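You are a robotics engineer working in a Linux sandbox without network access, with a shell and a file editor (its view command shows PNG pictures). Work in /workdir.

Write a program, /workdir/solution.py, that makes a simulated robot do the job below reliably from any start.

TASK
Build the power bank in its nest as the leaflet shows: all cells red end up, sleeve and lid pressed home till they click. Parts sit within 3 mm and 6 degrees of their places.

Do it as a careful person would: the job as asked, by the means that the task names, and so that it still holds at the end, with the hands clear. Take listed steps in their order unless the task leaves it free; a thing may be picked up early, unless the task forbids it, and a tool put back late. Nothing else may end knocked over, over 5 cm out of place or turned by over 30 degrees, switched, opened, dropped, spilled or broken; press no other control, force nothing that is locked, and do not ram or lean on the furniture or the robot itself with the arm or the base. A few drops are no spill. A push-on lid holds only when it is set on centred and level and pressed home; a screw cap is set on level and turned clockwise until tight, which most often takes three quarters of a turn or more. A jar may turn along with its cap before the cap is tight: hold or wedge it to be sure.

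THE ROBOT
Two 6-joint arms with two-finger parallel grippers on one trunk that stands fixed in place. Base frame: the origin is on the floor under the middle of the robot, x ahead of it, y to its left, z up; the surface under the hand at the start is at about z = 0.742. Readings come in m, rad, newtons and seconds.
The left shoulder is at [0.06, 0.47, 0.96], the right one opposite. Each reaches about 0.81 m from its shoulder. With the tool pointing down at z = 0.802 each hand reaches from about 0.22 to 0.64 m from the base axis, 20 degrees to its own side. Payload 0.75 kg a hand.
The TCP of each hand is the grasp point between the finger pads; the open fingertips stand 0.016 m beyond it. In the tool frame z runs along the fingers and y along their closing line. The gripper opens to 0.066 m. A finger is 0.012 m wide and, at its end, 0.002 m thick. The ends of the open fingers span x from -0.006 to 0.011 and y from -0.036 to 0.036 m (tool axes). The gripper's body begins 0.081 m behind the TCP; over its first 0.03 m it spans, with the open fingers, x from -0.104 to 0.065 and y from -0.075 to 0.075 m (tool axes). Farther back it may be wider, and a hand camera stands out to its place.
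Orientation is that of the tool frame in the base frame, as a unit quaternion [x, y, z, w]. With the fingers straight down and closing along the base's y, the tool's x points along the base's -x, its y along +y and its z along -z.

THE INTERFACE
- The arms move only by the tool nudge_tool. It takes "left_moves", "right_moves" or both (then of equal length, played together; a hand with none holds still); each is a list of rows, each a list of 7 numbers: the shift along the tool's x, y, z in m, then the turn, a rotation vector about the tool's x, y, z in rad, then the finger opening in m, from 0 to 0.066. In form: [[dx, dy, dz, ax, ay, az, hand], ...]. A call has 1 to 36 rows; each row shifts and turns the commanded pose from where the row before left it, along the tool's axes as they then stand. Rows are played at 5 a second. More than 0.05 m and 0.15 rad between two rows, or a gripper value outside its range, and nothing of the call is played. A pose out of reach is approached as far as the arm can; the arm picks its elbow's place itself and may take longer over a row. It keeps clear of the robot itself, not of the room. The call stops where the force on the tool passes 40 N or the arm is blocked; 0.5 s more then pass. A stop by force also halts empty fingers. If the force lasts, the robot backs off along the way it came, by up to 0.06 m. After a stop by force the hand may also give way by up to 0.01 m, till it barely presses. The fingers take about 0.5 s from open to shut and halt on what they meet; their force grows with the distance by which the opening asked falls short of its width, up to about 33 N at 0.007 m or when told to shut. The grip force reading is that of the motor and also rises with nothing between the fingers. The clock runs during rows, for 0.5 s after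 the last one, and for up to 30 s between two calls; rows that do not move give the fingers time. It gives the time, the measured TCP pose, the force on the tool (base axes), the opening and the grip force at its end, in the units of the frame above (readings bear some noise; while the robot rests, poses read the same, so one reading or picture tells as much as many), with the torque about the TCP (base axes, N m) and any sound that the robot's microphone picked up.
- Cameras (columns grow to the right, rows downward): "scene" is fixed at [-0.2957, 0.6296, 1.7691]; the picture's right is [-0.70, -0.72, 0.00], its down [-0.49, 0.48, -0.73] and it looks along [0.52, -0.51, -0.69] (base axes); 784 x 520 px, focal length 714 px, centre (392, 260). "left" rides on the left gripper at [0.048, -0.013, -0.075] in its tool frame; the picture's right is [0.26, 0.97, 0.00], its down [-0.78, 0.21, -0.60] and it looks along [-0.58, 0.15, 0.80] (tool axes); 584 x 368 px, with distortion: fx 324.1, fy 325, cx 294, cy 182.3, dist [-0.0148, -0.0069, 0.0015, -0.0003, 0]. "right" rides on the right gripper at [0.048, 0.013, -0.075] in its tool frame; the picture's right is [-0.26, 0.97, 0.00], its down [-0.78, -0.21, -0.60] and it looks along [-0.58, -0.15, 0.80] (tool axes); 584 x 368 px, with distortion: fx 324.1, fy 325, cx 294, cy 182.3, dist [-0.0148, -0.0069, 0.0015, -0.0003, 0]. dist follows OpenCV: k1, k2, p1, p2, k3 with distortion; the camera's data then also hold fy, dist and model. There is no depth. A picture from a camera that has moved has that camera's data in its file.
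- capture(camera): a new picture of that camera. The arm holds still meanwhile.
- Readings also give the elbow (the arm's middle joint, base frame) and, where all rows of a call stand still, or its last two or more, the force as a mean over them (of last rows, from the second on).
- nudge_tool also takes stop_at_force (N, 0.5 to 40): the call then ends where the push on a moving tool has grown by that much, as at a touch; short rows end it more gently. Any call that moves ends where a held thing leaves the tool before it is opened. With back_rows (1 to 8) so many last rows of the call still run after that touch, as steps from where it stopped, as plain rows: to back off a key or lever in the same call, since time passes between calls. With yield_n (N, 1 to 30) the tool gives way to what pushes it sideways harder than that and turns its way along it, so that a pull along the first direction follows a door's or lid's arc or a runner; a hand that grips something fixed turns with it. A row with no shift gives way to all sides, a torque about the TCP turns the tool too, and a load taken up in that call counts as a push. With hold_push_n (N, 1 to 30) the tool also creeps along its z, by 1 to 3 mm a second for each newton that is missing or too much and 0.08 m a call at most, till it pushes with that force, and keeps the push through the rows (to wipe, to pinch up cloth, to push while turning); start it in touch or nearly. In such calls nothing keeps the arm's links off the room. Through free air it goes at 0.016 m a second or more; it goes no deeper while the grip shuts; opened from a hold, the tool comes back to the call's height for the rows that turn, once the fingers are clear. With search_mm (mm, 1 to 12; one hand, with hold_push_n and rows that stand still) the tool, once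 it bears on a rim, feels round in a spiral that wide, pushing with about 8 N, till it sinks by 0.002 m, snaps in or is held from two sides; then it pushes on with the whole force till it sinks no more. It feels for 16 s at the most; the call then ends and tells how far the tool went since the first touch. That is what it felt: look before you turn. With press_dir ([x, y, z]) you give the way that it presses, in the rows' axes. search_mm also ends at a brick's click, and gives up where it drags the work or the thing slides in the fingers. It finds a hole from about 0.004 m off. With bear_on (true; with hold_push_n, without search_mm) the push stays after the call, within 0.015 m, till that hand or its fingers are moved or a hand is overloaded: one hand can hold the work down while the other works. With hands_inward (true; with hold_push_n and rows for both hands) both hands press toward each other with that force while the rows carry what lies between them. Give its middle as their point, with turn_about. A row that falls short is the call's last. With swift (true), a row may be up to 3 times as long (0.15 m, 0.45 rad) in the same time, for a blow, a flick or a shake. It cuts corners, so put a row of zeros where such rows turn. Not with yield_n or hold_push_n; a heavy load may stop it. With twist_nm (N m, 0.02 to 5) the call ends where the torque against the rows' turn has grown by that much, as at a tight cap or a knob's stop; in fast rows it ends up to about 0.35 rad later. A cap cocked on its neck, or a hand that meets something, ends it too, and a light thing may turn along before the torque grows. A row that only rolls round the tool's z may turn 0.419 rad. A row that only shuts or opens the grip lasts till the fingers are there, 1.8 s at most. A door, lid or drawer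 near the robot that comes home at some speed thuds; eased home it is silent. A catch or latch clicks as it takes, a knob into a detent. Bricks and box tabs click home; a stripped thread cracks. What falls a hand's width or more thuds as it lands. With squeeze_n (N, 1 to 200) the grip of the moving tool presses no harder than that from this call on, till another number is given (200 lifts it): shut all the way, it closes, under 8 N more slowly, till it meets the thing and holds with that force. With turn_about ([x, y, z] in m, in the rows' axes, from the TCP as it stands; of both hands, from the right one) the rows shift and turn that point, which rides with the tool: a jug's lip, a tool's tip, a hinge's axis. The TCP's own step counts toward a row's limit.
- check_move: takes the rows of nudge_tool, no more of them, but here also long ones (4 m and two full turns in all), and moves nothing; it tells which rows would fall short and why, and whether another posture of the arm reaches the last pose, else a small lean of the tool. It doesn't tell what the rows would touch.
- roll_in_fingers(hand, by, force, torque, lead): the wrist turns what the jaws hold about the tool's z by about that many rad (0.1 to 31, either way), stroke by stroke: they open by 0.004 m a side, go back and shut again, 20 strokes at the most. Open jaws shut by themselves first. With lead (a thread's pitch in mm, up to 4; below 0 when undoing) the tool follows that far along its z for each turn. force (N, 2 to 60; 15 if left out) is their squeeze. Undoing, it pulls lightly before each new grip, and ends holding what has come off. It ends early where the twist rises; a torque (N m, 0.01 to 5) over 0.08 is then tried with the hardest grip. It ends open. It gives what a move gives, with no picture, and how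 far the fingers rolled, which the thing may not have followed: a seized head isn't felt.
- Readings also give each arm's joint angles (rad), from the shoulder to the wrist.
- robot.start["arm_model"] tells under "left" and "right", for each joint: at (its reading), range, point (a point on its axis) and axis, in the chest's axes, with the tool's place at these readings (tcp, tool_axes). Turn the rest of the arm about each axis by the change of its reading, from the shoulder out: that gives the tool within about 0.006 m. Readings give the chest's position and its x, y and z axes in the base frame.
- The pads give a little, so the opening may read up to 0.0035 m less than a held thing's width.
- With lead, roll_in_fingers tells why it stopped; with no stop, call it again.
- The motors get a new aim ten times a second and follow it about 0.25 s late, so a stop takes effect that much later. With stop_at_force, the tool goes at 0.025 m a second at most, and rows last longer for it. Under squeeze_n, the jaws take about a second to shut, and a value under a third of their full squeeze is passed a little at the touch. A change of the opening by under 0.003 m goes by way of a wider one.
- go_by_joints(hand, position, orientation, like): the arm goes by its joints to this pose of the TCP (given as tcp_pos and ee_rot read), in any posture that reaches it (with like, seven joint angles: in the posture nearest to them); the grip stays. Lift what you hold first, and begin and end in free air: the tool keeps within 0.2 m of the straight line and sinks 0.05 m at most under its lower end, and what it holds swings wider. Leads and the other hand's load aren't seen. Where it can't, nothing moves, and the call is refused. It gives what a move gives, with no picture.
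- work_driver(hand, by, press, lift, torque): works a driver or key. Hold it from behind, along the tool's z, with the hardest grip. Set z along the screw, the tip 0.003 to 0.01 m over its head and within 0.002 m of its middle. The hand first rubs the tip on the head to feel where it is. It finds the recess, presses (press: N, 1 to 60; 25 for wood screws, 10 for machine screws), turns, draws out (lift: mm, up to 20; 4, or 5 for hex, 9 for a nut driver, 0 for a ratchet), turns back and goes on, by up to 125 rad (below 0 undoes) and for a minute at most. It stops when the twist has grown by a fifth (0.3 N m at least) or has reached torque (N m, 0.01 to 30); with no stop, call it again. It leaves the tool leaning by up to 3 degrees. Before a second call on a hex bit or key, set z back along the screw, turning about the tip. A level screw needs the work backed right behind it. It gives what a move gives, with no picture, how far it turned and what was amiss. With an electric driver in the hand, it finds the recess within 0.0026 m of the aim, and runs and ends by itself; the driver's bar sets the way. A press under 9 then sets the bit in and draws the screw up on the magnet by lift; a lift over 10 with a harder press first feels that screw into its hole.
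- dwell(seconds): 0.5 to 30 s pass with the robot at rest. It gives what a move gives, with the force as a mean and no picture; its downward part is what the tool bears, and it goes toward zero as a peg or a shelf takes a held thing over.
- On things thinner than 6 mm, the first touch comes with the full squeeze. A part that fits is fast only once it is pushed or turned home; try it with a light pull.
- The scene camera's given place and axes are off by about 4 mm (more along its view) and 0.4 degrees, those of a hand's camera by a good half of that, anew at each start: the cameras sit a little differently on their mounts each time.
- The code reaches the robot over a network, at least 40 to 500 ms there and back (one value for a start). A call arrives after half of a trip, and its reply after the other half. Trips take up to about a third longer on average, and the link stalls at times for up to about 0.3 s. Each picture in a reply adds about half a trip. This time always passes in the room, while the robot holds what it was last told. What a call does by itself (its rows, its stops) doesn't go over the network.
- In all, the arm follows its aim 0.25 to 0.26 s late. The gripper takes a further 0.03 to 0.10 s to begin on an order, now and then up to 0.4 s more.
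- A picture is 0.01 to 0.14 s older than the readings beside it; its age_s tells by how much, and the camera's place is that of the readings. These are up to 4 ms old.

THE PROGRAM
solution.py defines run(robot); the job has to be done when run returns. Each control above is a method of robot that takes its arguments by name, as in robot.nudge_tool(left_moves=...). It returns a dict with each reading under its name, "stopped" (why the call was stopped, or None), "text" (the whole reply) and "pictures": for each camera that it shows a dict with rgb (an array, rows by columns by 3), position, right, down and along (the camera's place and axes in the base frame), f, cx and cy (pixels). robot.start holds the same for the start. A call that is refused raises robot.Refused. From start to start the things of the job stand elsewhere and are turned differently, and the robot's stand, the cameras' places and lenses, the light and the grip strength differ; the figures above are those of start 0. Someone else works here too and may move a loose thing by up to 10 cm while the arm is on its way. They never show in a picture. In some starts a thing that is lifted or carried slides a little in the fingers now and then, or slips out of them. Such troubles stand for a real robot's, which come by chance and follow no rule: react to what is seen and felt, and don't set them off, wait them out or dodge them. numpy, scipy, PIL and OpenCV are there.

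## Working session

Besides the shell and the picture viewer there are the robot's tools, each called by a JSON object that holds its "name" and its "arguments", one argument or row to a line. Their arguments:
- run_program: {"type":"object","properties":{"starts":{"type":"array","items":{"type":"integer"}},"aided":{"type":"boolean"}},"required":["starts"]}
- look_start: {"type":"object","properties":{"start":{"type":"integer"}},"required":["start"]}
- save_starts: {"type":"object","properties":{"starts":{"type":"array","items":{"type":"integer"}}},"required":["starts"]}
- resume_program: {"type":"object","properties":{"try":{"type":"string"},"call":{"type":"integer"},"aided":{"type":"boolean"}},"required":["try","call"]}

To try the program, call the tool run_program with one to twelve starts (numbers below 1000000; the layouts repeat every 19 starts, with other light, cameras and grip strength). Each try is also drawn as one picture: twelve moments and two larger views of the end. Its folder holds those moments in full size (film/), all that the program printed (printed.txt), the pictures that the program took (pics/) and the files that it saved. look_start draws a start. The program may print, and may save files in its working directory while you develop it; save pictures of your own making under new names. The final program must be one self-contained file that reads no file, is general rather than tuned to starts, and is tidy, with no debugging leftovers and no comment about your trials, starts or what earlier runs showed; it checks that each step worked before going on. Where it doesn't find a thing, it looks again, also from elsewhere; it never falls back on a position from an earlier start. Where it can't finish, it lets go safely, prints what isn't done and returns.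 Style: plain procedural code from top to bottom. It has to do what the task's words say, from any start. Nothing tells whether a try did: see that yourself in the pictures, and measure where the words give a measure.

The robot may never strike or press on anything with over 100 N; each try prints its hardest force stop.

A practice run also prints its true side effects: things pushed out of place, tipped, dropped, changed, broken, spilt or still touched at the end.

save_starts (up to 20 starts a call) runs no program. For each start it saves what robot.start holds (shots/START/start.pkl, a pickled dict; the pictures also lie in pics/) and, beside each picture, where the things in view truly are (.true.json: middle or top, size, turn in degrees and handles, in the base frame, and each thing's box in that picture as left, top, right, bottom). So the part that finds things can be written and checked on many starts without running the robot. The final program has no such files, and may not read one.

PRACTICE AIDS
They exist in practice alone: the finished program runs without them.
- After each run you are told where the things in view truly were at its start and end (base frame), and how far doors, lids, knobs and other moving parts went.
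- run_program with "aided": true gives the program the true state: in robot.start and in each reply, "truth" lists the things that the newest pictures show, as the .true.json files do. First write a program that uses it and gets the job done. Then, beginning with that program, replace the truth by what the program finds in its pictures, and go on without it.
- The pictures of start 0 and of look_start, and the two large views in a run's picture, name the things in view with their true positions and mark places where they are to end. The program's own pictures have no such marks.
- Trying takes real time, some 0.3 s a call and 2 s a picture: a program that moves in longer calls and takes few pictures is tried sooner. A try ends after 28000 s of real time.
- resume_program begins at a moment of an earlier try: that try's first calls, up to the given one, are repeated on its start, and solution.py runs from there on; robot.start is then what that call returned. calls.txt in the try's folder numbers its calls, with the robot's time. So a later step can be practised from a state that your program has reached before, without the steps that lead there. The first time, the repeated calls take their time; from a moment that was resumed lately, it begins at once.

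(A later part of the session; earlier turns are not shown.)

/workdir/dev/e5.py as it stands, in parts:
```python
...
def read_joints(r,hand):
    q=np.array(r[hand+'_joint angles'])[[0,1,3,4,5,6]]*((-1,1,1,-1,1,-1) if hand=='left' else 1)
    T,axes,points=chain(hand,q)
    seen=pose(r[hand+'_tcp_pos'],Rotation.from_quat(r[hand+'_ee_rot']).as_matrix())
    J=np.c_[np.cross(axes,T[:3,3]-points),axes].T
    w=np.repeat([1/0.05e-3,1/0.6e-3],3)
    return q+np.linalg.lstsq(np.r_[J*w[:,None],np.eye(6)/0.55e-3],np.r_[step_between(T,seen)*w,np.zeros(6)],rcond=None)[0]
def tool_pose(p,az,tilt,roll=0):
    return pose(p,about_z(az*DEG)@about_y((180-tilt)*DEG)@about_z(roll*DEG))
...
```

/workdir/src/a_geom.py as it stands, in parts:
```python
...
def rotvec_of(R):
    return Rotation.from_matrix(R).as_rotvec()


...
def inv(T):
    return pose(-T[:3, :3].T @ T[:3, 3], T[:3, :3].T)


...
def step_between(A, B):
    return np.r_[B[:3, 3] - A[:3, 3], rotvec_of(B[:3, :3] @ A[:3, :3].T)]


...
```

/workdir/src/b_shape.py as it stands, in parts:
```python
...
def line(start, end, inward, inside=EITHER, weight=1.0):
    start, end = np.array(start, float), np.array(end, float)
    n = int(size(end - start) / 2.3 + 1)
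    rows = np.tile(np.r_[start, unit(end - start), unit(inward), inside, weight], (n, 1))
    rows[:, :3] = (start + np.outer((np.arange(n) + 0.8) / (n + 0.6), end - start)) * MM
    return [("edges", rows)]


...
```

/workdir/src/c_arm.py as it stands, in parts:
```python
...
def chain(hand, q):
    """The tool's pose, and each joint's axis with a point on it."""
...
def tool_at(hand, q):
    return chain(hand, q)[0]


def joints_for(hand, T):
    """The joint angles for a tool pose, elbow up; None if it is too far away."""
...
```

```bash
cd /workdir; python3 - <<'E'
import pickle,numpy as np
exec(open('src/a_geom.py').read());exec(open('src/c_arm.py').read())
np.set_printoptions(precision=1,suppress=True,linewidth=220,floatmode='fixed',formatter={'float':lambda x:f'{x:6.1f}'})
L=pickle.load(open('runs/007_start2/log.pkl','rb'))
pa=L[0][4]
for l in L[:37]:
    h,tag,q0,qt,aim,q,way,sag,b,e,F,M=l
    T,ax,pt=chain(h,q);J=np.c_[np.cross(ax,T[:3,3]-pt),ax].T
    print(f'{tag[:6]:6s}','daim',((aim-pa)*1000).clip(-99,99),'dq',((q-q0)*1000).clip(-99,99),'lag',(aim-q)*1000);pa=aim
import cv2
im=np.full((600,1500,3),255,'u1')
for l in L[:55]:
    h,tag,q0,qt,aim,q,way,sag,b,e,F,M=l
    T,ax,pt=chain(h,q);J=np.c_[np.cross(ax,T[:3,3]-pt),ax].T
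    tq=J.T@np.r_[F,M]
    for j in range(6):
        x=(aim-q)[j]*1000;o=np.array([250+500*(j%3),150+300*(j//3)])
        cv2.circle(im,(int(o[0]+x*(6 if j==1 else 12)),int(o[1]-tq[j]*(40 if j<3 else 400))),3,(0,0,200),-1)
        cv2.line(im,o-(200,0),o+(200,0),(0,0,0));cv2.line(im,o-(0,130),o+(0,130),(0,0,0))
cv2.imwrite('v/a.png',im)
E
```

```text
far    daim [   0.0    0.0    0.0    0.0    0.0    0.0] dq [ -99.0   99.0  -99.0   99.0  -93.8  -99.0] lag [  -1.5   -8.3  -13.6    1.5   -6.3   -0.2]
fix0   daim [  10.4  -46.3   -5.6   -7.4   -2.2    8.7] dq [   4.4  -11.7  -14.3   -8.9   -1.6    8.4] lag [   4.6  -42.9   -4.9    3.0   -6.9    0.2]
fix1   daim [  -7.9   -9.5   23.3    6.1   -0.6   -6.0] dq [  -1.7  -15.3   21.2    5.7   -5.8  -10.1] lag [  -1.6  -37.1   -2.9    3.5   -1.7    4.3]
fix2   daim [   3.1   35.9  -16.1    1.5   11.5    1.3] dq [  -0.6    7.5   -9.0    1.4   12.3    2.2] lag [   2.0   -8.7   -9.9    3.6   -2.5    3.4]
small0 daim [   4.1   11.3  -29.5   -7.2   20.0   10.6] dq [   2.2    9.6  -22.2   -0.1   10.4   10.1] lag [   4.0   -7.0  -17.2   -3.5    7.1    3.9]
small1 daim [  -6.4    0.9   -3.3   -5.2    5.0    0.7] dq [   0.2    0.9   -4.9   -4.9    8.4    1.8] lag [  -2.6   -7.1  -15.6   -3.8    3.7    2.7]
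small0 daim [  -0.1  -43.5   31.5   13.4  -29.3  -12.7] dq [   0.3  -10.0   12.0    3.1  -21.6   -7.3] lag [  -3.0  -40.7    3.9    6.6   -4.0   -2.6]
small1 daim [   0.0   -1.7    6.4    3.9   -2.0   -4.6] dq [  -0.1   -3.4    7.6    0.2   -3.9   -1.2] lag [  -2.9  -39.0    2.7   10.3   -2.0   -6.1]
small0 daim [  -1.7   -4.4   15.2    5.2  -11.7   -1.0] dq [  -0.6   -4.3   13.3    3.1   -6.3   -4.2] lag [  -3.9  -39.0    4.6   12.4   -7.4   -2.8]
small1 daim [  -0.7   31.7    1.3    2.3   -2.3    2.3] dq [  -0.8    5.5    0.3    9.7   -0.9    3.4] lag [  -3.8  -12.9    5.7    4.9   -8.8   -3.9]
down   daim [  -0.2   -0.0    6.5   -0.1   -9.6   -6.3] dq [  -1.7   -0.2    6.5   -2.0  -13.0   -5.8] lag [  -2.4  -12.7    5.7    6.8   -5.3   -4.4]
down   daim [   7.0    2.2    5.6    1.6   -7.2   -3.7] dq [   3.6    0.6    9.3    1.9   -7.4   -7.1] lag [   1.0  -11.1    2.0    6.5   -5.1   -1.0]
down   daim [  -7.1    3.6    3.6    1.6   -7.2   -2.0] dq [  -2.9    1.1    6.0    7.1  -11.6   -3.8] lag [  -3.2   -8.6   -0.4    1.0   -0.7    0.8]
down   daim [   5.6    4.6    2.9   -0.7   -5.3   -1.9] dq [   0.5    3.8    4.8   -3.5   -1.3    1.5] lag [   1.9   -7.7   -2.3    3.7   -4.7   -2.6]
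down   daim [  -2.6    4.3    3.1    1.8   -8.0   -4.1] dq [  -0.1    1.9    0.0   -0.0   -7.0   -3.5] lag [  -0.7   -5.3    0.7    5.6   -5.7   -3.2]
down   daim [  -0.1    4.8    4.6    2.6   -8.0   -4.0] dq [   0.2    6.6    7.7   -0.7  -13.5   -3.5] lag [  -1.0   -7.1   -2.4    8.9   -0.2   -3.7]
longdo daim [   0.2   30.8   30.4   19.6  -55.9  -29.5] dq [  -0.1   29.6   26.2   20.8  -48.8  -28.0] lag [  -0.7   -6.0    1.8    7.7   -7.2   -5.2]
longup daim [  -0.1  -59.0  -41.6  -23.1   60.2   28.0] dq [  -0.5  -25.3  -28.6  -13.8   51.3   25.9] lag [  -0.3  -39.7  -11.2   -1.5    1.6   -3.1]
far    daim [ -99.0  -99.0   99.0  -99.0   55.9   99.0] dq [ -99.0  -99.0   99.0  -99.0   57.7   99.0] lag [  -1.1  -19.6    1.7   -3.4   -0.2    1.5]
fix0   daim [   7.7   49.1    0.9   -2.2   -6.7    4.7] dq [   1.3   28.8    4.6   -0.2   -7.0    2.3] lag [   5.3    0.8   -2.0   -5.3    0.1    4.0]
fix1   daim [   0.9  -36.6  -15.2   -1.7    9.7    2.1] dq [   4.7  -12.0   -5.2   -5.1    7.2    6.7] lag [   1.5  -23.9  -12.0   -1.9    2.7   -0.6]
fix2   daim [  -7.4   30.5   12.6    8.4   -5.3   -3.3] dq [  -0.4   13.9    0.5    7.7   -4.1    1.1] lag [  -5.6   -7.2    0.1   -1.3    1.5   -5.0]
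small0 daim [  -3.8  -31.1  -14.5    2.4   16.5  -16.7] dq [  -8.9  -15.1   -1.0    2.4   14.3  -19.6] lag [  -0.5  -23.2  -13.4   -1.3    3.7   -2.1]
small1 daim [   8.1   30.8   -0.9   -6.1   -4.1    2.3] dq [   3.9   11.3   -1.3   -6.0   -0.2   -4.1] lag [   3.7   -3.7  -13.0   -1.5   -0.1    4.3]
small0 daim [   3.2  -43.7   30.5   -5.1  -10.5   14.3] dq [   2.5  -21.7   10.2   -3.3   -2.7   15.3] lag [   4.4  -25.7    7.4   -3.3   -8.0    3.3]
small1 daim [   0.4   26.8    4.6    2.1   -5.5    2.3] dq [   0.2    5.5    6.7    0.1   -6.4    0.1] lag [   4.5   -4.4    5.3   -1.4   -7.1    5.5]
small0 daim [ -30.1   13.1  -28.6   25.8   -8.5  -41.6] dq [ -21.2   11.7  -13.1   23.0   -9.7  -31.9] lag [  -4.4   -3.0  -10.3    1.5   -5.9   -4.1]
small1 daim [  -1.8  -12.7   -1.1    0.4    4.9   -2.7] dq [  -3.2   -0.8   -2.0    3.2    0.5   -6.9] lag [  -3.1  -14.9   -9.4   -1.3   -1.5    0.1]
down   daim [   6.0   18.5   18.5   -5.6  -15.7    3.4] dq [   0.4   10.9    5.6   -6.9  -12.7   -0.0] lag [   2.6   -7.3    3.5   -0.1   -4.5    3.5]
down   daim [  -2.9    3.4    4.8    6.2  -10.2    0.5] dq [   0.7    3.8    3.8    2.3  -11.3   10.3] lag [  -1.0   -7.6    4.4    3.8   -3.4   -6.3]
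down   daim [  -2.9    5.1    5.2    1.3  -10.1   -7.2] dq [  -0.5   -0.3   10.1    1.3  -12.1  -10.4] lag [  -3.4   -2.2   -0.5    3.8   -1.4   -3.2]
down   daim [  -0.1    8.6    2.4    0.7   -9.5    2.2] dq [  -0.8    7.4    1.4    1.8   -9.0   -0.0] lag [  -2.7   -1.1    0.4    2.7   -1.9   -1.0]
down   daim [   6.1    7.7    4.0   -3.7  -10.5   -2.6] dq [   0.8   11.7    1.8   -0.2   -6.7   -6.0] lag [   2.7   -5.1    2.6   -0.8   -5.8    2.5]
down   daim [  -2.8    5.7    5.1    2.0  -12.3    3.1] dq [   0.2    7.1    3.9    1.3  -14.5    3.9] lag [  -0.3   -6.5    3.9   -0.1   -3.6    1.6]
longdo daim [  -3.0   54.9   33.1    3.6  -88.2   -2.7] dq [  -1.5   50.9   36.2    1.1  -88.9   -4.5] lag [  -1.8   -2.6    0.8    2.4   -2.9    3.4]
longup daim [   7.0  -79.6  -46.8   -5.9   93.3    7.8] dq [   6.1  -57.0  -35.9   -3.6   88.8   12.0] lag [  -1.0  -25.2  -10.1    0.1    1.6   -0.8]
far    daim [  99.0   99.0  -99.0   99.0   99.0   99.0] dq [  99.0   99.0  -99.0   99.0   99.0   99.0] lag [   2.9   -6.2  -16.4   -2.2    1.5    3.6]
```

View /workdir/v/a.png

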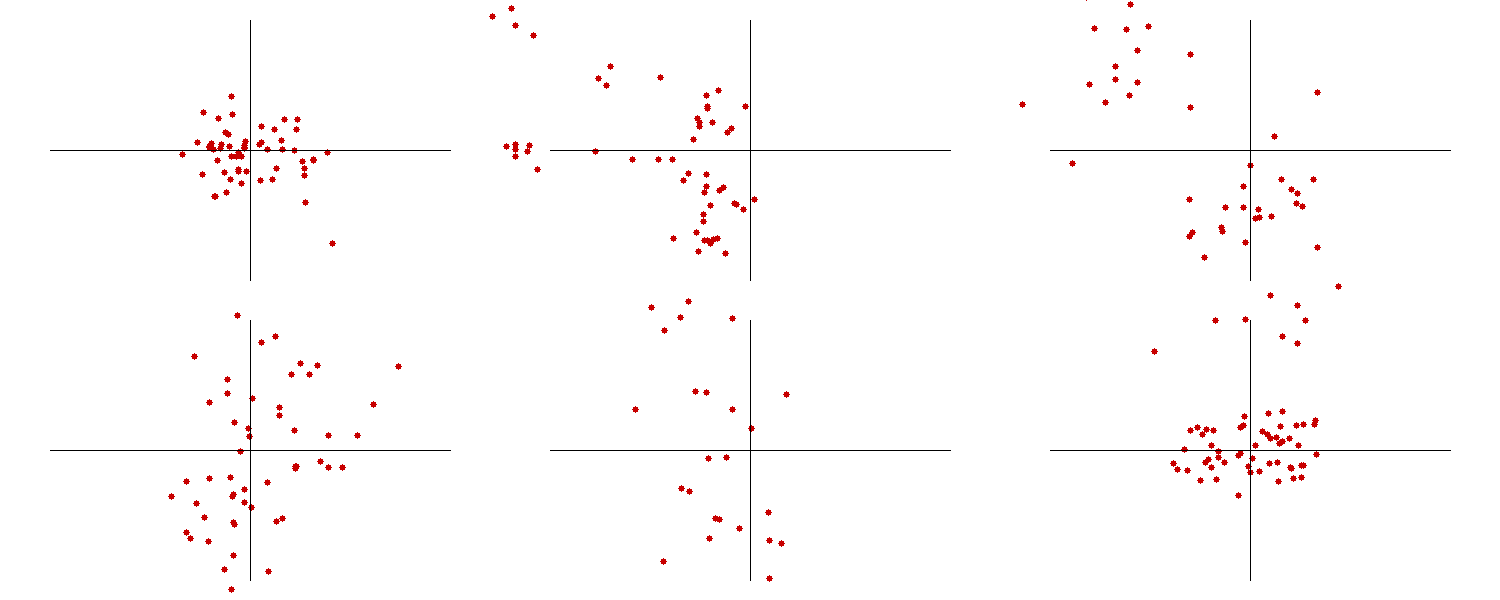

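```bash
cd /workdir; cat dev/e4.py; cat src/a_geom.py src/c_arm.py dev/e5.py > /tmp/m5.py; python3 - <<'E'
exec(open('/tmp/m5.py').read())
np.set_printoptions(precision=1,suppress=True,linewidth=220,floatmode='fixed',formatter={'float':lambda x:f'{x:6.1f}'})
log,ctl=pickle.load(open('dev/log5.pkl','rb'))
for a,r in ctl[:39]:
    q=read_joints(r,'right');print((a-q)*1000,step_between(tool_at('right',q),tool_at('right',a))*1000,r['t'])
E
ls runs/006_start0
```

```text
def strip(r): return {k:v for k,v in r.items() if k not in('pictures','text','truth')}
def run(robot):
    A={h:Arm(robot,h) for h in ('left','right')}
    L,R=A['left'],A['right']
    ctl=[]
    L.go(tool_pose([0.30,0.25,1.0],0,0))
    T0=tool_pose([0.39,-0.08,0.90],90,25)
    R.go(T0)
    q=joints_for('right',T0)
    Z=[0,0,0,0,0,0,0.066]
    def rec(tag,r): ctl.append((tag,joints_for('right',R.cmd),strip(r)))
    for i in range(14): rec('z1',robot.nudge_tool(right_moves=[Z]))
    for i in range(8): rec('z10',robot.nudge_tool(right_moves=[Z]*10))
    for i in range(6): rec('other',robot.nudge_tool(left_moves=[Z]*3))
    for i in range(6): rec('dwell',robot.dwell(seconds=0.5))
    for i in range(8):
        r=robot.go_by_joints(hand='right',position=list(T0[:3,3]),orientation=list(Rot.from_matrix(T0[:3,:3]).as_quat()));rec('joints',r)
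    print(r['text'])
    for i in range(4): rec('z1',robot.nudge_tool(right_moves=[Z]))
    for i in range(16):
        T=moved(R.cmd,[0,0,-0.002]);rows=rows_between(R.cmd,T,0.066);R.cmd=T
        rec('down',robot.nudge_tool(right_moves=rows))
    for i in range(12):
        T=moved(R.cmd,[0,0,-0.002]);rows=rows_between(R.cmd,T,0.066);R.cmd=T
        r=robot.nudge_tool(right_moves=rows,stop_at_force=20);rec('downF',r)
    for i in range(8):
        T=moved(R.cmd,[0,0,0.002]);rows=rows_between(R.cmd,T,0.066);R.cmd=T
        r=robot.nudge_tool(right_moves=rows,squeeze_n=15);rec('upS',r)
    pickle.dump(ctl,open('log.pkl','wb'))
[   3.3    0.8   -3.7    2.4    4.3    7.8] [  -1.4    1.8    0.7    1.5    6.1   -3.3] 110.5
[   4.5   -2.1   -0.6    5.7   -3.2    3.9] [  -1.3    2.6    1.6    6.8    0.5   -3.0] 111.7
[   5.9   -4.3    2.0    5.6   -1.8    6.2] [  -2.5    2.5    1.9    5.8    2.8   -3.2] 113.0
[   2.9   -7.6    4.6    5.5    1.5    6.6] [  -2.4    0.8    2.6    4.7    5.2   -5.3] 114.2
[   4.7  -11.5    6.0    5.1    2.6    8.2] [  -3.3    1.2    4.1    5.6    4.6   -4.3] 115.3
[   6.0  -14.0    8.2    2.3   -0.3    8.9] [  -3.5    1.2    4.5    5.3    0.8   -3.4] 116.6
[   4.4  -16.7   10.2    3.5   -0.4    6.3] [  -3.3    0.5    5.3    6.6   -0.2   -3.2] 117.9
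[   5.2  -18.6    9.2    5.1   -3.1    3.7] [  -2.8    1.5    6.8   10.9   -4.6   -1.9] 119.1
[   3.1  -21.8   10.4    7.9   -1.7    1.7] [  -2.5    0.9    8.1   13.5   -4.1   -3.0] 120.3
[   4.3  -23.1   11.6    7.5   -3.4    2.0] [  -2.9    1.2    8.4   14.2   -5.6   -2.7] 121.6
[   4.0  -22.3    9.0    8.6   -4.3    2.3] [  -2.1    1.9    8.9   16.5   -6.7   -4.1] 122.8
[   3.5  -21.4    8.8   11.6   -2.4    1.8] [  -2.5    1.9    8.6   17.0   -3.0   -5.0] 124.1
[  -0.2  -17.8    5.1    8.1   -5.8   -1.9] [   0.5    1.3    7.9   16.7   -9.5   -4.8] 125.4
[  -2.0  -14.5    2.4    5.3  -10.3   -2.2] [   2.6    1.2    7.0   16.6  -14.5   -6.7] 126.7
[  -4.1  -10.6   -0.3    7.4   -1.1   -5.8] [   2.0    0.4    5.8   13.0   -6.6   -3.0] 128.0
[  -2.5   -7.6   -3.3    4.2   -4.0   -6.2] [   2.7    1.3    5.2   12.4  -11.1   -0.5] 129.3
[  -3.7   -3.9   -1.8    8.7   -7.7   -9.0] [   2.9    1.2    3.2   13.3   -8.8   -2.9] 130.6
[  -4.1   -1.1    0.8    7.8  -10.9  -10.2] [   2.9    0.5    1.1   10.5   -8.6   -2.9] 131.9
[  -4.6    1.9   -0.4    6.8   -4.7   -4.8] [   2.2   -0.3   -0.3    5.5   -0.6   -5.4] 133.1
[  -2.9    3.9   -3.5    3.8   -6.5   -3.6] [   2.6    0.6   -0.4    5.2   -4.2   -4.1] 134.3
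[  -1.2    2.9   -1.8    0.8   -8.8   -2.6] [   2.2    0.7   -0.5    3.8   -7.0   -2.5] 135.6
[  -3.6    3.4   -2.4    4.6   -9.6   -4.8] [   3.2    0.5   -0.3    6.7   -6.3   -5.3] 136.8
[  -1.5    3.0   -1.7    1.7  -11.5   -2.6] [   2.7    0.8   -0.5    5.4   -8.4   -4.4] 138.1
[  -3.0    3.9   -2.5    3.8  -13.0   -2.1] [   3.6    0.9   -0.5    7.4   -8.2   -7.8] 139.4
[   0.4   -0.0    1.8    6.8   -2.8    1.1] [  -0.6    0.8   -0.1    4.4    3.5   -5.0] 140.6
[   3.3   -3.0    5.0    8.1  -10.5    1.8] [  -1.0    2.0    0.7    8.5   -1.4   -6.3] 141.8
[   2.2   -6.1    8.2   12.4   -7.7   -2.0] [  -1.9    1.3    1.5   10.0    1.9   -5.0] 143.0
[   2.2   -8.4    8.5   10.7   -5.2   -6.6] [  -2.2    1.0    2.3    9.1   -0.5    0.9] 144.2
[   3.1  -11.7   12.1   10.0   -4.8   -3.2] [  -3.2    0.5    2.8    8.4    1.1   -0.9] 145.4
[   2.9  -14.6   12.9   10.1   -3.7   -3.1] [  -3.3    0.4    3.9    9.2    0.6   -0.7] 146.6
[   3.8  -17.3   13.3   10.1   -3.8   -2.7] [  -3.6    0.7    5.2   10.9   -1.0   -0.2] 147.9
[   1.3  -19.4    9.6   10.5   -0.7   -4.2] [  -2.1    0.7    7.3   13.9   -3.1   -0.4] 149.1
[   3.9  -20.7    6.6    6.3    1.4   -1.2] [  -2.5    1.6    8.5   13.1   -5.6    2.4] 150.2
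[   3.4  -21.8    6.3    7.3    1.5   -0.5] [  -2.2    1.6    9.2   14.7   -5.7    0.8] 151.5
[   3.2  -19.3    5.1    9.4    1.9   -1.8] [  -2.2    1.9    8.4   15.0   -3.6    0.8] 152.8
[   4.3  -21.7    7.3    9.6   -0.1   -1.7] [  -2.7    2.1    9.0   16.2   -5.2    1.0] 154.0
[   4.3  -20.5    6.4    8.8   -1.8   -1.0] [  -2.2    2.3    8.7   16.2   -6.5    0.0] 157.1
[   4.4  -19.3    4.7    8.4   -1.2   -1.4] [  -2.0    2.5    8.6   16.0   -6.8    0.9] 160.1
[   3.9  -18.3    4.5    8.9   -2.0   -0.6] [  -1.7    2.5    8.2   16.1   -6.2   -0.8] 163.1
calls.txt
film
film.png
log.pkl
pics
printed.txt
solution.py
```

```bash
cd /workdir; python3 - <<'E'
exec(open('/tmp/m5.py').read())
np.set_printoptions(precision=1,suppress=True,linewidth=220,floatmode='fixed',formatter={'float':lambda x:f'{x:6.1f}'})
ctl=pickle.load(open('runs/006_start0/log.pkl','rb'))
for i,(tag,a,r) in enumerate(ctl):
  if (i<6 or 14<=i<18 or 34<=i):
    q=read_joints(r,'right');print(f'{tag:6s}',(a-q)*1000,step_between(tool_at('right',q),tool_at('right',a))*1000,r['t'])
E
```

```text
z1     [  -0.1    8.6  -12.3    5.8   -1.8    0.1] [   2.4    3.1    0.1    7.3   -0.5   -3.4] 6.8
z1     [  -0.1    8.2  -11.8    5.4   -1.4   -0.4] [   2.2    2.9    0.1    6.7   -0.5   -2.5] 8.0
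z1     [   0.1    7.6  -10.4    5.4   -2.2    0.7] [   2.0    2.8   -0.0    6.6   -0.2   -3.7] 9.2
z1     [  -0.1    7.4   -9.9    5.4   -2.1    0.6] [   1.9    2.6   -0.1    6.3    0.1   -3.6] 10.4
z1     [  -0.2    7.4   -9.9    5.7   -1.1    0.0] [   1.8    2.5   -0.1    6.0    0.8   -3.1] 11.6
z1     [   0.2    7.0   -8.9    5.9   -2.1    0.1] [   1.5    2.5   -0.2    6.2    0.7   -3.2] 12.8
z10    [   0.0    4.8   -5.0    5.8   -2.2   -0.2] [   0.9    1.8   -0.4    5.1    1.6   -3.1] 25.7
z10    [   0.0    4.7   -5.1    5.8   -2.1   -0.2] [   0.9    1.8   -0.3    5.2    1.5   -3.1] 28.7
z10    [   0.0    3.7   -4.0    5.9   -2.6   -0.2] [   0.7    1.6   -0.1    5.4    1.2   -3.2] 31.8
z10    [   0.0    3.5   -4.1    5.9   -2.5   -0.2] [   0.7    1.6    0.0    5.5    1.2   -3.2] 34.8
joints [  -0.0   -4.2   -3.7    6.0    0.2    0.5] [   0.6    1.7    3.7    9.3   -1.8   -3.0] 67.2
joints [  -0.0   -6.8   -3.5    0.5   -1.0    4.6] [   1.3    1.2    4.6    7.8   -6.1   -4.8] 68.5
joints [   0.3   -6.9   -4.1   -0.9   -0.8    4.7] [   1.3    1.2    4.8    7.3   -7.3   -3.9] 69.8
joints [   0.1   -7.2   -4.2   -0.5   -0.8    5.2] [   1.4    1.2    5.0    7.8   -7.2   -4.7] 71.0
joints [   0.6   -7.6   -3.5   -1.5   -1.9    4.9] [   1.4    1.3    5.0    7.5   -8.6   -3.9] 72.2
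joints [   0.6   -7.7   -3.9   -1.5   -1.9    4.9] [   1.5    1.3    5.2    7.8   -8.9   -3.9] 73.5
joints [   0.3   -7.7   -4.5   -0.5   -1.7    5.2] [   1.6    1.5    5.4    8.8   -8.4   -4.8] 74.7
joints [   0.6   -8.5   -4.5   -1.0   -2.2    5.4] [   1.6    1.6    5.8    9.2   -9.6   -4.6] 75.9
z1     [   0.7   -8.7   -4.5   -1.0   -2.5    5.4] [   1.7    1.7    5.9    9.5  -10.1   -4.7] 77.1
z1     [   0.7   -9.1   -4.6   -1.0   -2.3    5.5] [   1.7    1.7    6.1    9.7  -10.2   -4.7] 78.3
z1     [   0.7   -9.0   -5.0   -1.0   -2.4    5.5] [   1.8    1.7    6.2   10.0  -10.5   -4.8] 79.5
z1     [   0.7   -9.1   -5.0   -1.6   -2.1    4.4] [   1.8    1.7    6.2    9.5  -11.1   -3.4] 80.7
down   [   0.5   -6.6   -2.4    0.4   -7.2    3.8] [   1.9    1.7    4.4    9.8  -10.4   -5.7] 82.0
down   [   1.1   -5.7   -0.6    0.3   -7.6    4.4] [   1.3    1.5    3.4    8.1   -8.6   -5.8] 83.3
down   [   1.1   -7.9    1.7    0.9   -8.5    3.0] [   1.0    1.2    3.8    8.9   -9.5   -5.2] 84.5
down   [   1.0   -6.0    2.3    1.6   -7.9   -0.1] [   0.7    1.0    2.7    7.4   -8.0   -2.6] 85.8
down   [   1.2   -5.5    3.4    4.8   -8.8   -4.0] [   0.2    1.3    2.3    8.8   -7.3   -0.6] 87.0
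down   [   1.2   -4.3   -0.2    7.1   -5.2   -6.5] [   0.2    1.9    2.8   10.2   -5.9    1.9] 88.3
down   [   0.9   -6.1    1.9    7.9   -7.3   -7.0] [   0.2    1.8    3.2   11.5   -7.0    0.9] 89.6
down   [   0.9   -6.2    2.6    6.9   -7.1   -6.3] [   0.1    1.5    2.9   10.2   -6.7    0.8] 91.0
down   [   1.2   -7.4    3.6    6.4   -6.3   -6.0] [  -0.2    1.3    3.2    9.7   -6.5    1.3] 92.2
down   [   1.3   -5.1    3.0    6.9   -8.1   -7.0] [   0.0    1.6    2.3    9.7   -6.8    1.3] 93.4
down   [   0.9   -7.0    5.0    7.1   -7.7   -7.8] [  -0.2    1.1    2.6    9.5   -6.7    1.8] 94.6
down   [   1.3   -7.2    6.2    6.9   -9.2   -9.1] [  -0.4    1.1    2.4    9.4   -7.9    2.8] 95.9
down   [   0.8   -6.3    4.9    7.1   -7.4   -8.8] [  -0.3    1.0    2.3    9.0   -6.5    2.6] 97.1
down   [   1.2   -6.6    6.5    8.1  -10.6  -10.5] [  -0.3    1.2    2.1   10.1   -8.2    2.8] 98.2
down   [   0.9   -6.4    4.7    7.1   -8.3   -7.2] [  -0.1    1.1    2.4    9.4   -6.7    0.8] 99.4
down   [   0.9   -8.2    6.1    8.0   -7.2  -10.4] [  -0.5    1.0    2.9    9.8   -7.1    3.7] 100.7
downF  [   1.0   -6.0    4.3    8.2   -7.5  -10.7] [  -0.2    1.3    2.4    9.7   -7.0    3.7] 101.9
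downF  [   0.5   -6.1    5.5    8.7   -8.0  -11.9] [  -0.2    1.0    2.1    9.5   -6.9    3.9] 103.2
downF  [   0.8   -6.1    3.8    8.1   -7.7   -8.1] [   0.1    1.3    2.6   10.1   -6.6    1.1] 104.4
downF  [   0.3   -6.2    5.0    8.4   -7.9   -9.3] [  -0.0    1.0    2.3    9.6   -6.3    1.4] 105.6
downF  [   1.2   -5.2    2.5    7.4   -7.9   -7.5] [   0.3    1.6    2.5    9.9   -7.2    1.1] 106.8
downF  [   1.1   -5.3    3.1    8.2   -7.5   -8.1] [   0.1    1.6    2.4    9.9   -6.4    1.2] 108.2
downF  [   0.2   -5.1    4.0    8.6   -8.4   -9.5] [   0.3    1.1    2.1    9.8   -6.8    1.0] 109.3
downF  [   0.7   -6.0    4.2    7.7   -7.7   -8.5] [   0.1    1.2    2.4    9.3   -6.8    1.4] 110.5
downF  [   0.8   -7.1    5.8    8.7   -8.3   -9.2] [  -0.2    1.1    2.5    9.8   -6.5    1.3] 111.7
downF  [   0.7   -6.7    7.0    9.5   -8.8  -10.5] [  -0.4    0.8    2.0    9.4   -6.0    1.7] 113.0
downF  [   0.1   -8.1    7.4    8.5   -7.8   -9.4] [  -0.3    0.5    2.5    9.0   -6.0    1.1] 114.2
downF  [   0.7   -7.5    5.2    7.5   -9.2   -9.2] [   0.3    1.2    2.9   10.0   -8.9    1.4] 115.3
upS    [   0.6  -11.7    3.5    5.6   -4.3   -5.7] [   0.4    1.2    5.3   10.8   -8.9    1.0] 116.6
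upS    [   0.1  -15.3    1.7    3.1   -0.6   -4.5] [   0.7    1.3    7.4   11.5  -10.6    2.3] 117.9
upS    [   0.5  -18.1   -1.3    3.0   -0.2   -4.7] [   1.5    2.2    9.7   15.1  -14.7    3.0] 119.1
upS    [   0.3  -22.5   -1.7    2.6   -2.1   -3.6] [   2.4    2.7   12.1   18.9  -19.5    1.4] 120.3
upS    [   0.2  -26.1   -2.6    3.5   -1.3   -5.8] [   2.8    3.2   14.2   22.2  -22.5    3.1] 121.6
upS    [   0.3  -28.5   -4.7    2.9   -0.5   -5.4] [   3.3    3.7   16.0   24.6  -25.4    3.4] 122.8
upS    [   0.3  -31.6   -6.2    2.4    0.7   -4.1] [   3.8    4.1   17.9   26.9  -27.5    3.0] 124.1
upS    [  -0.3  -34.2   -7.8    2.5    2.3   -5.0] [   4.2    4.4   19.7   29.1  -29.5    3.8] 125.4
```

```bash
cd /workdir; head -5 runs/007_start2/calls.txt | cut -c1-400; cat > dev/e6.py <<'E'
def run(robot):
    log=[];hand='right'
    T0=tool_pose([0.39,-0.08,0.92],90,25)
    def joints(q):
        T=tool_at(hand,q)
        return robot.go_by_joints(hand=hand,position=[float(x) for x in T[:3,3]],orientation=[float(x) for x in Rotation.from_matrix(T[:3,:3]).as_quat()])
    U=tool_pose([0.30,0.25,1.0],0,0)
    robot.go_by_joints(hand='left',position=list(U[:3,3]),orientation=list(Rotation.from_matrix(U[:3,:3]).as_quat()))
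    q0=joints_for(hand,T0)
    for how in ('rows','joints'):
      for j in (5,4,0,2,1):
        q=q0.copy();q[j]-=0.06;joints(q);q=q0.copy();r=joints(q)
        log.append((how,j,q.copy(),read_joints(r,hand),r['t']))
        for i in range(14):
            p=q.copy();p[j]+=0.001 if i<8 else 0.003
            D=inv(tool_at(hand,q))@tool_at(hand,p);q=p
            if how=='rows': r=robot.nudge_tool(right_moves=[[float(x) for x in (*D[:3,3],*rotvec_of(D[:3,:3]),0.066)]])
            else: r=joints(q)
            log.append((how,j,q.copy(),read_joints(r,hand),r['t']))
    pickle.dump(log,open('log.pkl','wb'))
E
cat src/a_geom.py src/c_arm.py dev/e5.py dev/e6.py > solution.py
```

```text
1 1.3 s go_by_joints
2 7.7 s nudge_tool
3 8.9 s nudge_tool
4 10.0 s nudge_tool
5 11.0 s nudge_tool
```

{"name": "run_program", "arguments": {
  "starts": [2]
}}

```text
start 2: the program ran to its end; ended at 134 s after 161 calls; force stops 0; side effects: none; picture: runs/008_start2/film.png
truly, at the start (base frame, m): bottom cap middle [0.326, -0.039, 0.749], turned 22.0 degrees; green contact board middle [0.465, -0.22, 0.756], turned -90.0 degrees; cell cage middle [0.445, 0.407, 0.782], turned 91.0 degrees; cell middle [0.379, 0.336, 0.774], turned 134.0 degrees; cell middle [0.561, 0.253, 0.772], turned 169.0 degrees; cell middle [0.465, 0.215, 0.779], turned -10.0 degrees; cell middle [0.516, 0.182, 0.774], turned 95.0 degrees; cell middle [0.353, 0.045, 0.774], turned 109.0 degrees; cell middle [0.362, -0.142, 0.774], turned -126.0 degrees; blue contact board middle [0.465, -0.32, 0.759], turned -90.0 degrees; red control board middle [0.465, -0.42, 0.76], turned -90.0 degrees; power button middle [0.353, -0.194, 0.748], turned 164.0 degrees; sleeve middle [0.334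, -0.413, 0.781], turned -106.0 degrees; port lid middle [0.352, -0.306, 0.749], turned 157.0 degrees; cell stand middle [0.465, 0.195, 0.753], turned -90.0 degrees; board rest middle [0.465, -0.32, 0.748], turned -90.0 degrees
truly, at the end (base frame, m): bottom cap middle [0.326, -0.039, 0.749], turned 22.0 degrees; green contact board middle [0.465, -0.22, 0.756], turned -90.0 degrees; cell cage middle [0.445, 0.407, 0.782], turned 91.0 degrees; cell middle [0.379, 0.336, 0.774], turned 134.0 degrees; cell middle [0.561, 0.253, 0.772], turned 169.0 degrees; cell middle [0.465, 0.215, 0.779], turned -10.0 degrees; cell middle [0.516, 0.182, 0.774], turned 95.0 degrees; cell middle [0.353, 0.045, 0.774], turned 109.0 degrees; cell middle [0.362, -0.142, 0.774], turned -126.0 degrees; blue contact board middle [0.465, -0.32, 0.759], turned -90.0 degrees; red control board middle [0.465, -0.42, 0.76], turned -90.0 degrees; power button middle [0.353, -0.194, 0.748], turned 164.0 degrees; sleeve middle [0.334, -0.413, 0.781], turned -106.0 degrees; port lid middle [0.352, -0.306, 0.749], turned 157.0 degrees; leaflet middle [0.629, -0.062, 0.873], turned -90.0 degrees; board rest middle [0.465, -0.32, 0.748], turned -90.0 degrees
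```

```bash
cd /workdir; python3 - <<'E'
import pickle,numpy as np
np.set_printoptions(linewidth=220,formatter={'float':lambda x:f'{x:5.1f}'})
L=pickle.load(open('runs/008_start2/log.pkl','rb'))
for k in range(0,len(L),15):
    B=L[k:k+15];how,j=B[0][:2]
    Q=np.array([b[3] for b in B]);A=np.array([b[2] for b in B])
    print(how,j,'dt',round((B[-1][4]-B[0][4])/14,2),'lag0',(A[0]-Q[0])*1000)
    print('  dq ',np.diff(Q[:,j])*1000)
    print('  others max step',np.abs(np.diff(Q,axis=0)).max(0)*1000)
E
```

```text
rows 5 dt 0.81 lag0 [  2.1  -9.0  -1.8   8.6  -3.0   4.6]
  dq  [  0.2   7.0  -0.0   0.0   0.5  -0.4   1.8   0.0   6.7   1.7   1.0  10.4  -0.0   1.6]
  others max step [  1.0   1.1   1.6   4.8   2.7  10.4]
rows 4 dt 0.81 lag0 [  1.3 -11.6  -3.5   3.3   5.4   1.6]
  dq  [  0.3   0.6   0.9   3.3   2.1  -0.4   0.6  -0.3  10.5   1.7  -0.6   8.1   1.3   0.3]
  others max step [  2.8   0.7   1.9   5.2  10.5   9.1]
rows 0 dt 0.82 lag0 [ -1.1 -12.2  -5.7   3.9  -0.2  -1.0]
  dq  [ -0.0  -0.2   0.1  -0.0   0.3   3.1   0.2   2.9   2.3   3.9  -0.7   3.4   2.8   3.3]
  others max step [  3.9   0.7   0.9   8.8   3.3  14.5]
rows 2 dt 0.81 lag0 [ -2.2 -12.7   3.0   3.8  -1.6   0.4]
  dq  [  2.2   0.2   1.7   3.0   4.3  -0.3   5.7   1.8   1.0   0.1   0.2   0.7   4.3   0.6]
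  others max step [  0.4   1.0   5.7   4.0   2.2   9.4]
rows 1 dt 0.81 lag0 [ -1.5  -2.8 -10.1   5.5  -1.6  -2.5]
  dq  [  1.1   0.3   4.5   1.2   0.3   0.5   0.7   1.9   3.2   1.6   5.2   1.7   2.4   1.5]
  others max step [  0.7   5.2   1.6   5.3   5.0   5.1]
joints 5 dt 0.81 lag0 [ -0.4 -28.7  -4.3   1.6  -2.9   9.6]
  dq  [  0.0   0.7   7.9   1.9   0.0   0.0   0.0   6.8  -0.5   0.6  10.8   1.3  -0.0  10.4]
  others max step [  0.5   0.9   1.1   5.6   3.0  10.8]
joints 4 dt 0.81 lag0 [ -0.1 -24.1  -6.0   2.2   5.4  -0.7]
  dq  [  0.3   0.2   0.1   0.1  11.8  -0.0  -0.0   0.0   5.6   0.0   0.1   9.3  -0.5   0.1]
  others max step [  0.5   0.9   0.4   6.9  11.8  12.2]
joints 0 dt 0.81 lag0 [ -1.5 -20.9  -6.5   3.4  -3.6  -1.3]
  dq  [  0.4  -0.2   0.1  -0.1   0.1   0.0   2.1   2.2   3.4   2.6   3.2   3.5   1.7   0.8]
  others max step [  3.5   0.7   1.0   5.5   1.7   9.5]
joints 2 dt 0.82 lag0 [ -2.4 -18.6   1.9   1.7  -0.5   2.5]
  dq  [  4.8   0.3  -0.6   4.6   1.0   1.7   0.4   0.9  -0.2   4.3   2.2   3.9   5.8  -0.1]
  others max step [  0.6   0.6   5.8   6.0   1.9   9.5]
joints 1 dt 0.81 lag0 [ -0.3  -3.7 -11.3   0.2  -1.6   2.4]
  dq  [  0.9   1.3   3.3   0.3   0.9   0.8   0.5   1.5   5.5   0.7   0.2   4.1   2.4   3.0]
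  others max step [  0.6   5.5   0.7   7.0   6.0  11.1]
```

```bash
cd /workdir; python3 - <<'E'
import pickle,numpy as np
exec(open('src/a_geom.py').read());exec(open('src/c_arm.py').read())
np.set_printoptions(linewidth=250,formatter={'float':lambda x:f'{x:6.1f}'})
L=pickle.load(open('runs/008_start2/log.pkl','rb'))
for k in (75,90,105,135):
    B=L[k:k+15];print(B[0][:2])
    for b in B:
        A=tool_at('right',b[2]);T=tool_at('right',b[3])
        print('lag',(b[2]-b[3])*1000,'pos',(A[:3,3]-T[:3,3])*1000,'cmd quat',Rotation.from_matrix(A[:3,:3]).as_quat()*1000,'got',Rotation.from_matrix(T[:3,:3]).as_quat()*1000)
E
```

```text
('joints', 5)
lag [  -0.4  -28.7   -4.3    1.6   -2.9    9.6] pos [   2.5    2.2   16.1] cmd quat [ 690.3 -690.3 -153.0 -153.0] got [ 694.2 -690.1 -152.7 -136.2]
lag [  -0.3  -28.0   -4.7    1.7   -2.2   10.5] pos [   2.4    2.2   15.9] cmd quat [-690.0  690.7  153.1  153.0] got [ 694.1 -690.1 -152.6 -136.7]
lag [  -0.4  -28.0   -4.4    2.1   -1.9   10.8] pos [   2.3    2.1   15.8] cmd quat [-689.7  691.0  153.2  152.9] got [ 694.0 -690.2 -152.4 -136.9]
lag [  -0.1  -27.1   -5.5    0.4   -4.9    3.9] pos [   3.0    2.5   15.7] cmd quat [-689.3  691.4  153.3  152.8] got [-691.0  693.2  154.0  134.9]
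lag [  -0.0  -26.8   -5.6    1.9   -2.7    2.9] pos [   2.5    2.5   15.6] cmd quat [-689.0  691.7  153.4  152.7] got [-690.5  693.8  153.2  135.8]
lag [   0.0  -26.7   -5.5    1.9   -2.8    3.9] pos [   2.5    2.5   15.5] cmd quat [-688.6  692.1  153.4  152.7] got [-690.5  693.8  153.2  135.8]
lag [   0.0  -26.5   -5.5    1.9   -2.9    4.9] pos [   2.5    2.5   15.4] cmd quat [-688.3  692.4  153.5  152.6] got [-690.5  693.8  153.3  135.9]
lag [  -0.0  -26.1   -5.8    1.9   -2.7    5.9] pos [   2.5    2.5   15.3] cmd quat [-687.9  692.8  153.6  152.5] got [-690.4  693.8  153.2  136.0]
lag [  -0.1  -25.6   -6.6    3.6   -2.0    0.0] pos [   2.5    2.8   15.4] cmd quat [-687.6  693.1  153.7  152.4] got [-688.5  695.9  152.9  135.6]
lag [  -0.1  -25.3   -6.7    4.0   -2.4    3.5] pos [   2.5    2.9   15.3] cmd quat [-686.5  694.1  153.9  152.2] got [-688.7  695.7  152.7  135.6]
lag [  -0.6  -25.3   -6.3   -1.6    0.4    6.0] pos [   2.5    1.7   14.8] cmd quat [-685.5  695.2  154.1  152.0] got [-687.1  696.5  154.8  137.2]
lag [  -0.5  -25.2   -6.3    1.3   -1.8   -1.8] pos [   2.7    2.3   15.0] cmd quat [-684.5  696.2  154.3  151.7] got [-684.2  699.8  154.6  135.2]
lag [  -0.6  -24.9   -6.2    1.7   -2.0   -0.1] pos [   2.7    2.3   14.8] cmd quat [-683.4  697.2  154.6  151.5] got [-683.9  700.1  154.5  135.2]
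lag [  -0.7  -24.6   -6.3    2.3   -1.3    2.9] pos [   2.5    2.3   14.7] cmd quat [-682.4  698.2  154.8  151.3] got [-684.0  699.9  154.2  135.6]
lag [  -0.7  -24.1   -6.7    5.5   -2.0   -4.5] pos [   2.5    2.8   14.8] cmd quat [-681.3  699.3  155.0  151.0] got [-681.2  703.1  153.6  134.4]
('joints', 4)
lag [  -0.1  -24.1   -6.0    2.2    5.4   -0.7] pos [   1.1    1.7   14.1] cmd quat [ 690.3 -690.3 -153.0 -153.0] got [-689.9  693.6  152.1  140.7]
lag [  -0.1  -23.7   -6.3    2.2    6.1   -0.7] pos [   1.0    1.7   14.0] cmd quat [ 690.5 -690.3 -153.2 -152.6] got [-689.9  693.6  152.1  140.7]
lag [  -0.1  -23.5   -6.6    2.2    7.0   -0.7] pos [   0.9    1.7   13.9] cmd quat [ 690.6 -690.3 -153.3 -152.1] got [-690.0  693.6  152.1  140.5]
lag [  -0.4  -23.1   -6.7    2.9    7.9   -1.7] pos [   0.8    1.6   13.8] cmd quat [ 690.7 -690.3 -153.4 -151.6] got [-689.9  693.7  151.9  140.5]
lag [  -0.3  -23.0   -6.9    3.0    8.8   -1.6] pos [   0.7    1.6   13.7] cmd quat [ 690.8 -690.2 -153.5 -151.1] got [-689.9  693.7  151.9  140.4]
lag [  -0.8  -22.8   -6.7    8.6   -2.0   -9.2] pos [   2.2    3.1   14.3] cmd quat [ 690.9 -690.2 -153.6 -150.7] got [-689.9  695.0  151.5  134.2]
lag [  -0.7  -22.6   -6.8    8.2   -0.9   -9.7] pos [   2.0    3.0   14.1] cmd quat [ 691.0 -690.2 -153.7 -150.2] got [-689.6  695.3  151.6  134.2]
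lag [  -0.8  -22.5   -6.6    8.2    0.1   -9.8] pos [   1.9    2.8   14.0] cmd quat [ 691.1 -690.2 -153.9 -149.7] got [-689.6  695.2  151.7  134.3]
lag [  -0.7  -22.4   -6.4    8.2    1.0   -9.8] pos [   1.6    2.7   13.9] cmd quat [ 691.2 -690.1 -154.0 -149.3] got [-689.6  695.3  151.6  134.5]
lag [  -0.6  -21.6   -6.5    1.3   -1.6    2.5] pos [   2.6    2.1   13.1] cmd quat [ 691.5 -690.1 -154.3 -147.8] got [ 692.8 -691.7 -154.4 -133.4]
lag [  -0.5  -21.6   -6.4    0.4    1.4    3.4] pos [   2.1    1.7   12.9] cmd quat [ 691.8 -690.0 -154.7 -146.4] got [ 692.8 -691.5 -154.7 -133.6]
lag [  -0.5  -21.4   -6.3    0.4    4.3    3.4] pos [   1.6    1.4   12.7] cmd quat [ 692.1 -689.9 -155.0 -145.0] got [ 692.8 -691.5 -154.7 -133.7]
lag [  -0.5  -21.1   -6.7    3.7   -2.0   -0.5] pos [   2.4    2.6   13.1] cmd quat [ 692.4 -689.8 -155.4 -143.6] got [ 693.2 -692.1 -154.6 -128.7]
lag [  -0.5  -20.8   -7.0    3.6    1.4   -0.3] pos [   1.9    2.2   12.9] cmd quat [ 692.7 -689.7 -155.7 -142.1] got [ 693.2 -692.1 -154.6 -129.0]
lag [  -0.5  -20.6   -7.0    3.6    4.3   -0.3] pos [   1.4    2.0   12.6] cmd quat [ 693.0 -689.6 -156.0 -140.7] got [ 693.2 -692.1 -154.6 -129.1]
('joints', 0)
lag [  -1.5  -20.9   -6.5    3.4   -3.6   -1.3] pos [   3.0    2.2   13.0] cmd quat [ 690.3 -690.3 -153.0 -153.0] got [-691.4  692.6  152.7  137.6]
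lag [  -0.9  -20.5   -6.5    5.0   -3.2   -4.0] pos [   2.6    2.6   12.9] cmd quat [ 690.7 -690.0 -153.1 -153.0] got [-690.9  693.2  152.2  137.7]
lag [   0.3  -20.3   -6.5    4.2   -3.3   -6.2] pos [   2.2    2.9   12.8] cmd quat [ 691.0 -689.7 -153.2 -152.9] got [-689.9  694.1  152.7  137.6]
lag [   1.3  -20.4   -6.4    4.9   -3.0   -6.3] pos [   1.7    3.3   12.8] cmd quat [ 691.4 -689.3 -153.3 -152.8] got [-690.0  694.0  152.4  137.7]
lag [   2.3  -20.3   -6.4    4.4   -2.3    2.7] pos [   1.2    3.5   12.7] cmd quat [ 691.7 -689.0 -153.4 -152.7] got [ 692.9 -691.0 -151.9 -138.8]
lag [   3.2  -20.2   -6.2    4.3   -2.3    2.6] pos [   0.8    3.7   12.6] cmd quat [ 692.1 -688.6 -153.4 -152.7] got [ 692.9 -691.0 -151.9 -138.9]
lag [   4.2  -20.2   -6.2    4.3   -2.3    2.6] pos [   0.4    4.0   12.6] cmd quat [ 692.4 -688.3 -153.5 -152.6] got [ 692.9 -691.0 -151.9 -138.9]
lag [   3.2  -19.6   -7.2    3.8   -0.6    2.1] pos [   0.8    3.7   12.5] cmd quat [ 692.8 -687.9 -153.6 -152.5] got [ 693.2 -690.6 -152.1 -139.4]
lag [   1.9  -20.0   -6.2    4.4   -0.2    1.1] pos [   0.9    3.1   12.4] cmd quat [ 693.1 -687.6 -153.7 -152.4] got [ 693.7 -690.1 -152.0 -139.6]
lag [   1.5  -20.1   -6.9    3.6    1.4   -0.6] pos [   1.0    2.9   12.6] cmd quat [ 694.1 -686.5 -153.9 -152.2] got [ 693.9 -689.7 -152.6 -139.6]
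lag [   1.9  -19.6   -7.0    5.2    0.5   -1.6] pos [   0.9    3.3   12.5] cmd quat [ 695.2 -685.5 -154.1 -152.0] got [ 695.0 -688.9 -152.2 -139.0]
lag [   1.8  -19.6   -6.9    5.3   -0.4   -1.2] pos [   1.1    3.3   12.5] cmd quat [ 696.2 -684.5 -154.3 -151.7] got [ 696.3 -687.6 -152.5 -138.4]
lag [   1.2  -19.8   -6.2    6.1   -0.1   -3.9] pos [   1.0    3.1   12.4] cmd quat [ 697.2 -683.4 -154.6 -151.5] got [ 696.7 -687.1 -152.5 -138.3]
lag [   2.6  -19.2   -7.1    0.7    0.4    5.6] pos [   1.0    2.9   12.1] cmd quat [ 698.2 -682.4 -154.8 -151.3] got [ 699.3 -684.0 -154.2 -139.2]
lag [   4.8  -19.3   -6.9   -1.4    0.1    5.0] pos [   0.3    3.4   12.0] cmd quat [ 699.3 -681.3 -155.0 -151.0] got [ 698.9 -684.2 -155.2 -139.1]
('joints', 1)
lag [  -0.3   -3.7  -11.3    0.2   -1.6    2.4] pos [   2.9    2.5    5.7] cmd quat [ 690.3 -690.3 -153.0 -153.0] got [ 691.4 -691.0 -153.3 -145.1]
lag [  -0.2   -3.6  -11.2   -0.3   -1.0    3.7] pos [   2.8    2.4    5.6] cmd quat [-690.3  690.5  153.1  152.6] got [ 691.7 -690.7 -153.3 -145.1]
lag [  -0.5   -3.9  -10.5    0.2   -0.1    4.8] pos [   2.6    2.1    5.5] cmd quat [-690.3  690.6  153.1  152.1] got [ 692.1 -690.2 -153.0 -145.3]
lag [  -0.7   -6.2  -10.3    2.6   -2.2    4.9] pos [   2.9    2.6    6.8] cmd quat [-690.3  690.7  153.1  151.6] got [ 693.0 -690.1 -152.3 -142.7]
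lag [  -0.4   -5.5  -10.1    2.0   -3.5    4.9] pos [   3.0    2.7    6.4] cmd quat [-690.3  690.8  153.1  151.1] got [ 692.9 -690.2 -152.6 -142.1]
lag [  -0.3   -5.4   -9.7    2.0   -3.5    5.0] pos [   2.8    2.6    6.2] cmd quat [-690.3  690.9  153.1  150.6] got [ 692.9 -690.3 -152.6 -141.9]
lag [  -0.7   -5.2   -9.6    2.7   -3.4    4.7] pos [   2.9    2.5    6.1] cmd quat [-690.3  691.0  153.2  150.1] got [ 693.1 -690.2 -152.4 -141.5]
lag [  -0.6   -4.6   -9.5    2.7   -3.2    4.8] pos [   2.8    2.5    5.8] cmd quat [-690.3  691.1  153.2  149.6] got [ 693.0 -690.3 -152.4 -141.4]
lag [  -0.2   -5.1   -8.9    1.7   -3.6    4.0] pos [   2.7    2.4    5.8] cmd quat [-690.3  691.2  153.2  149.1] got [ 692.4 -690.9 -152.9 -140.8]
lag [  -0.5   -7.6   -9.0    5.6   -2.3   -7.1] pos [   2.4    2.9    7.2] cmd quat [-690.3  691.5  153.2  147.7] got [-689.4  694.7  152.0  137.6]
lag [  -0.5   -5.3   -8.4    5.5   -2.4   -7.1] pos [   2.2    2.6    5.8] cmd quat [-690.3  691.8  153.3  146.2] got [-689.4  694.8  152.0  137.6]
lag [  -0.8   -2.5   -8.8    5.5    3.6   -3.1] pos [   1.3    2.0    4.3] cmd quat [-690.3  692.2  153.4  144.7] got [-690.3  693.5  151.1  140.4]
lag [  -0.3   -3.6   -8.2   -1.5    4.0    2.4] pos [   1.5    1.2    4.3] cmd quat [-690.2  692.5  153.4  143.3] got [-690.3  693.1  153.6  139.6]
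lag [  -0.6   -3.0   -8.5    0.3    3.5    2.6] pos [   1.6    1.4    4.2] cmd quat [-690.2  692.8  153.5  141.8] got [-690.9  692.9  153.0  138.0]
lag [  -0.0   -2.9   -9.2    0.4    4.3    3.2] pos [   1.4    1.7    4.3] cmd quat [-690.2  693.1  153.5  140.4] got [-690.8  693.3  152.8  136.7]
```

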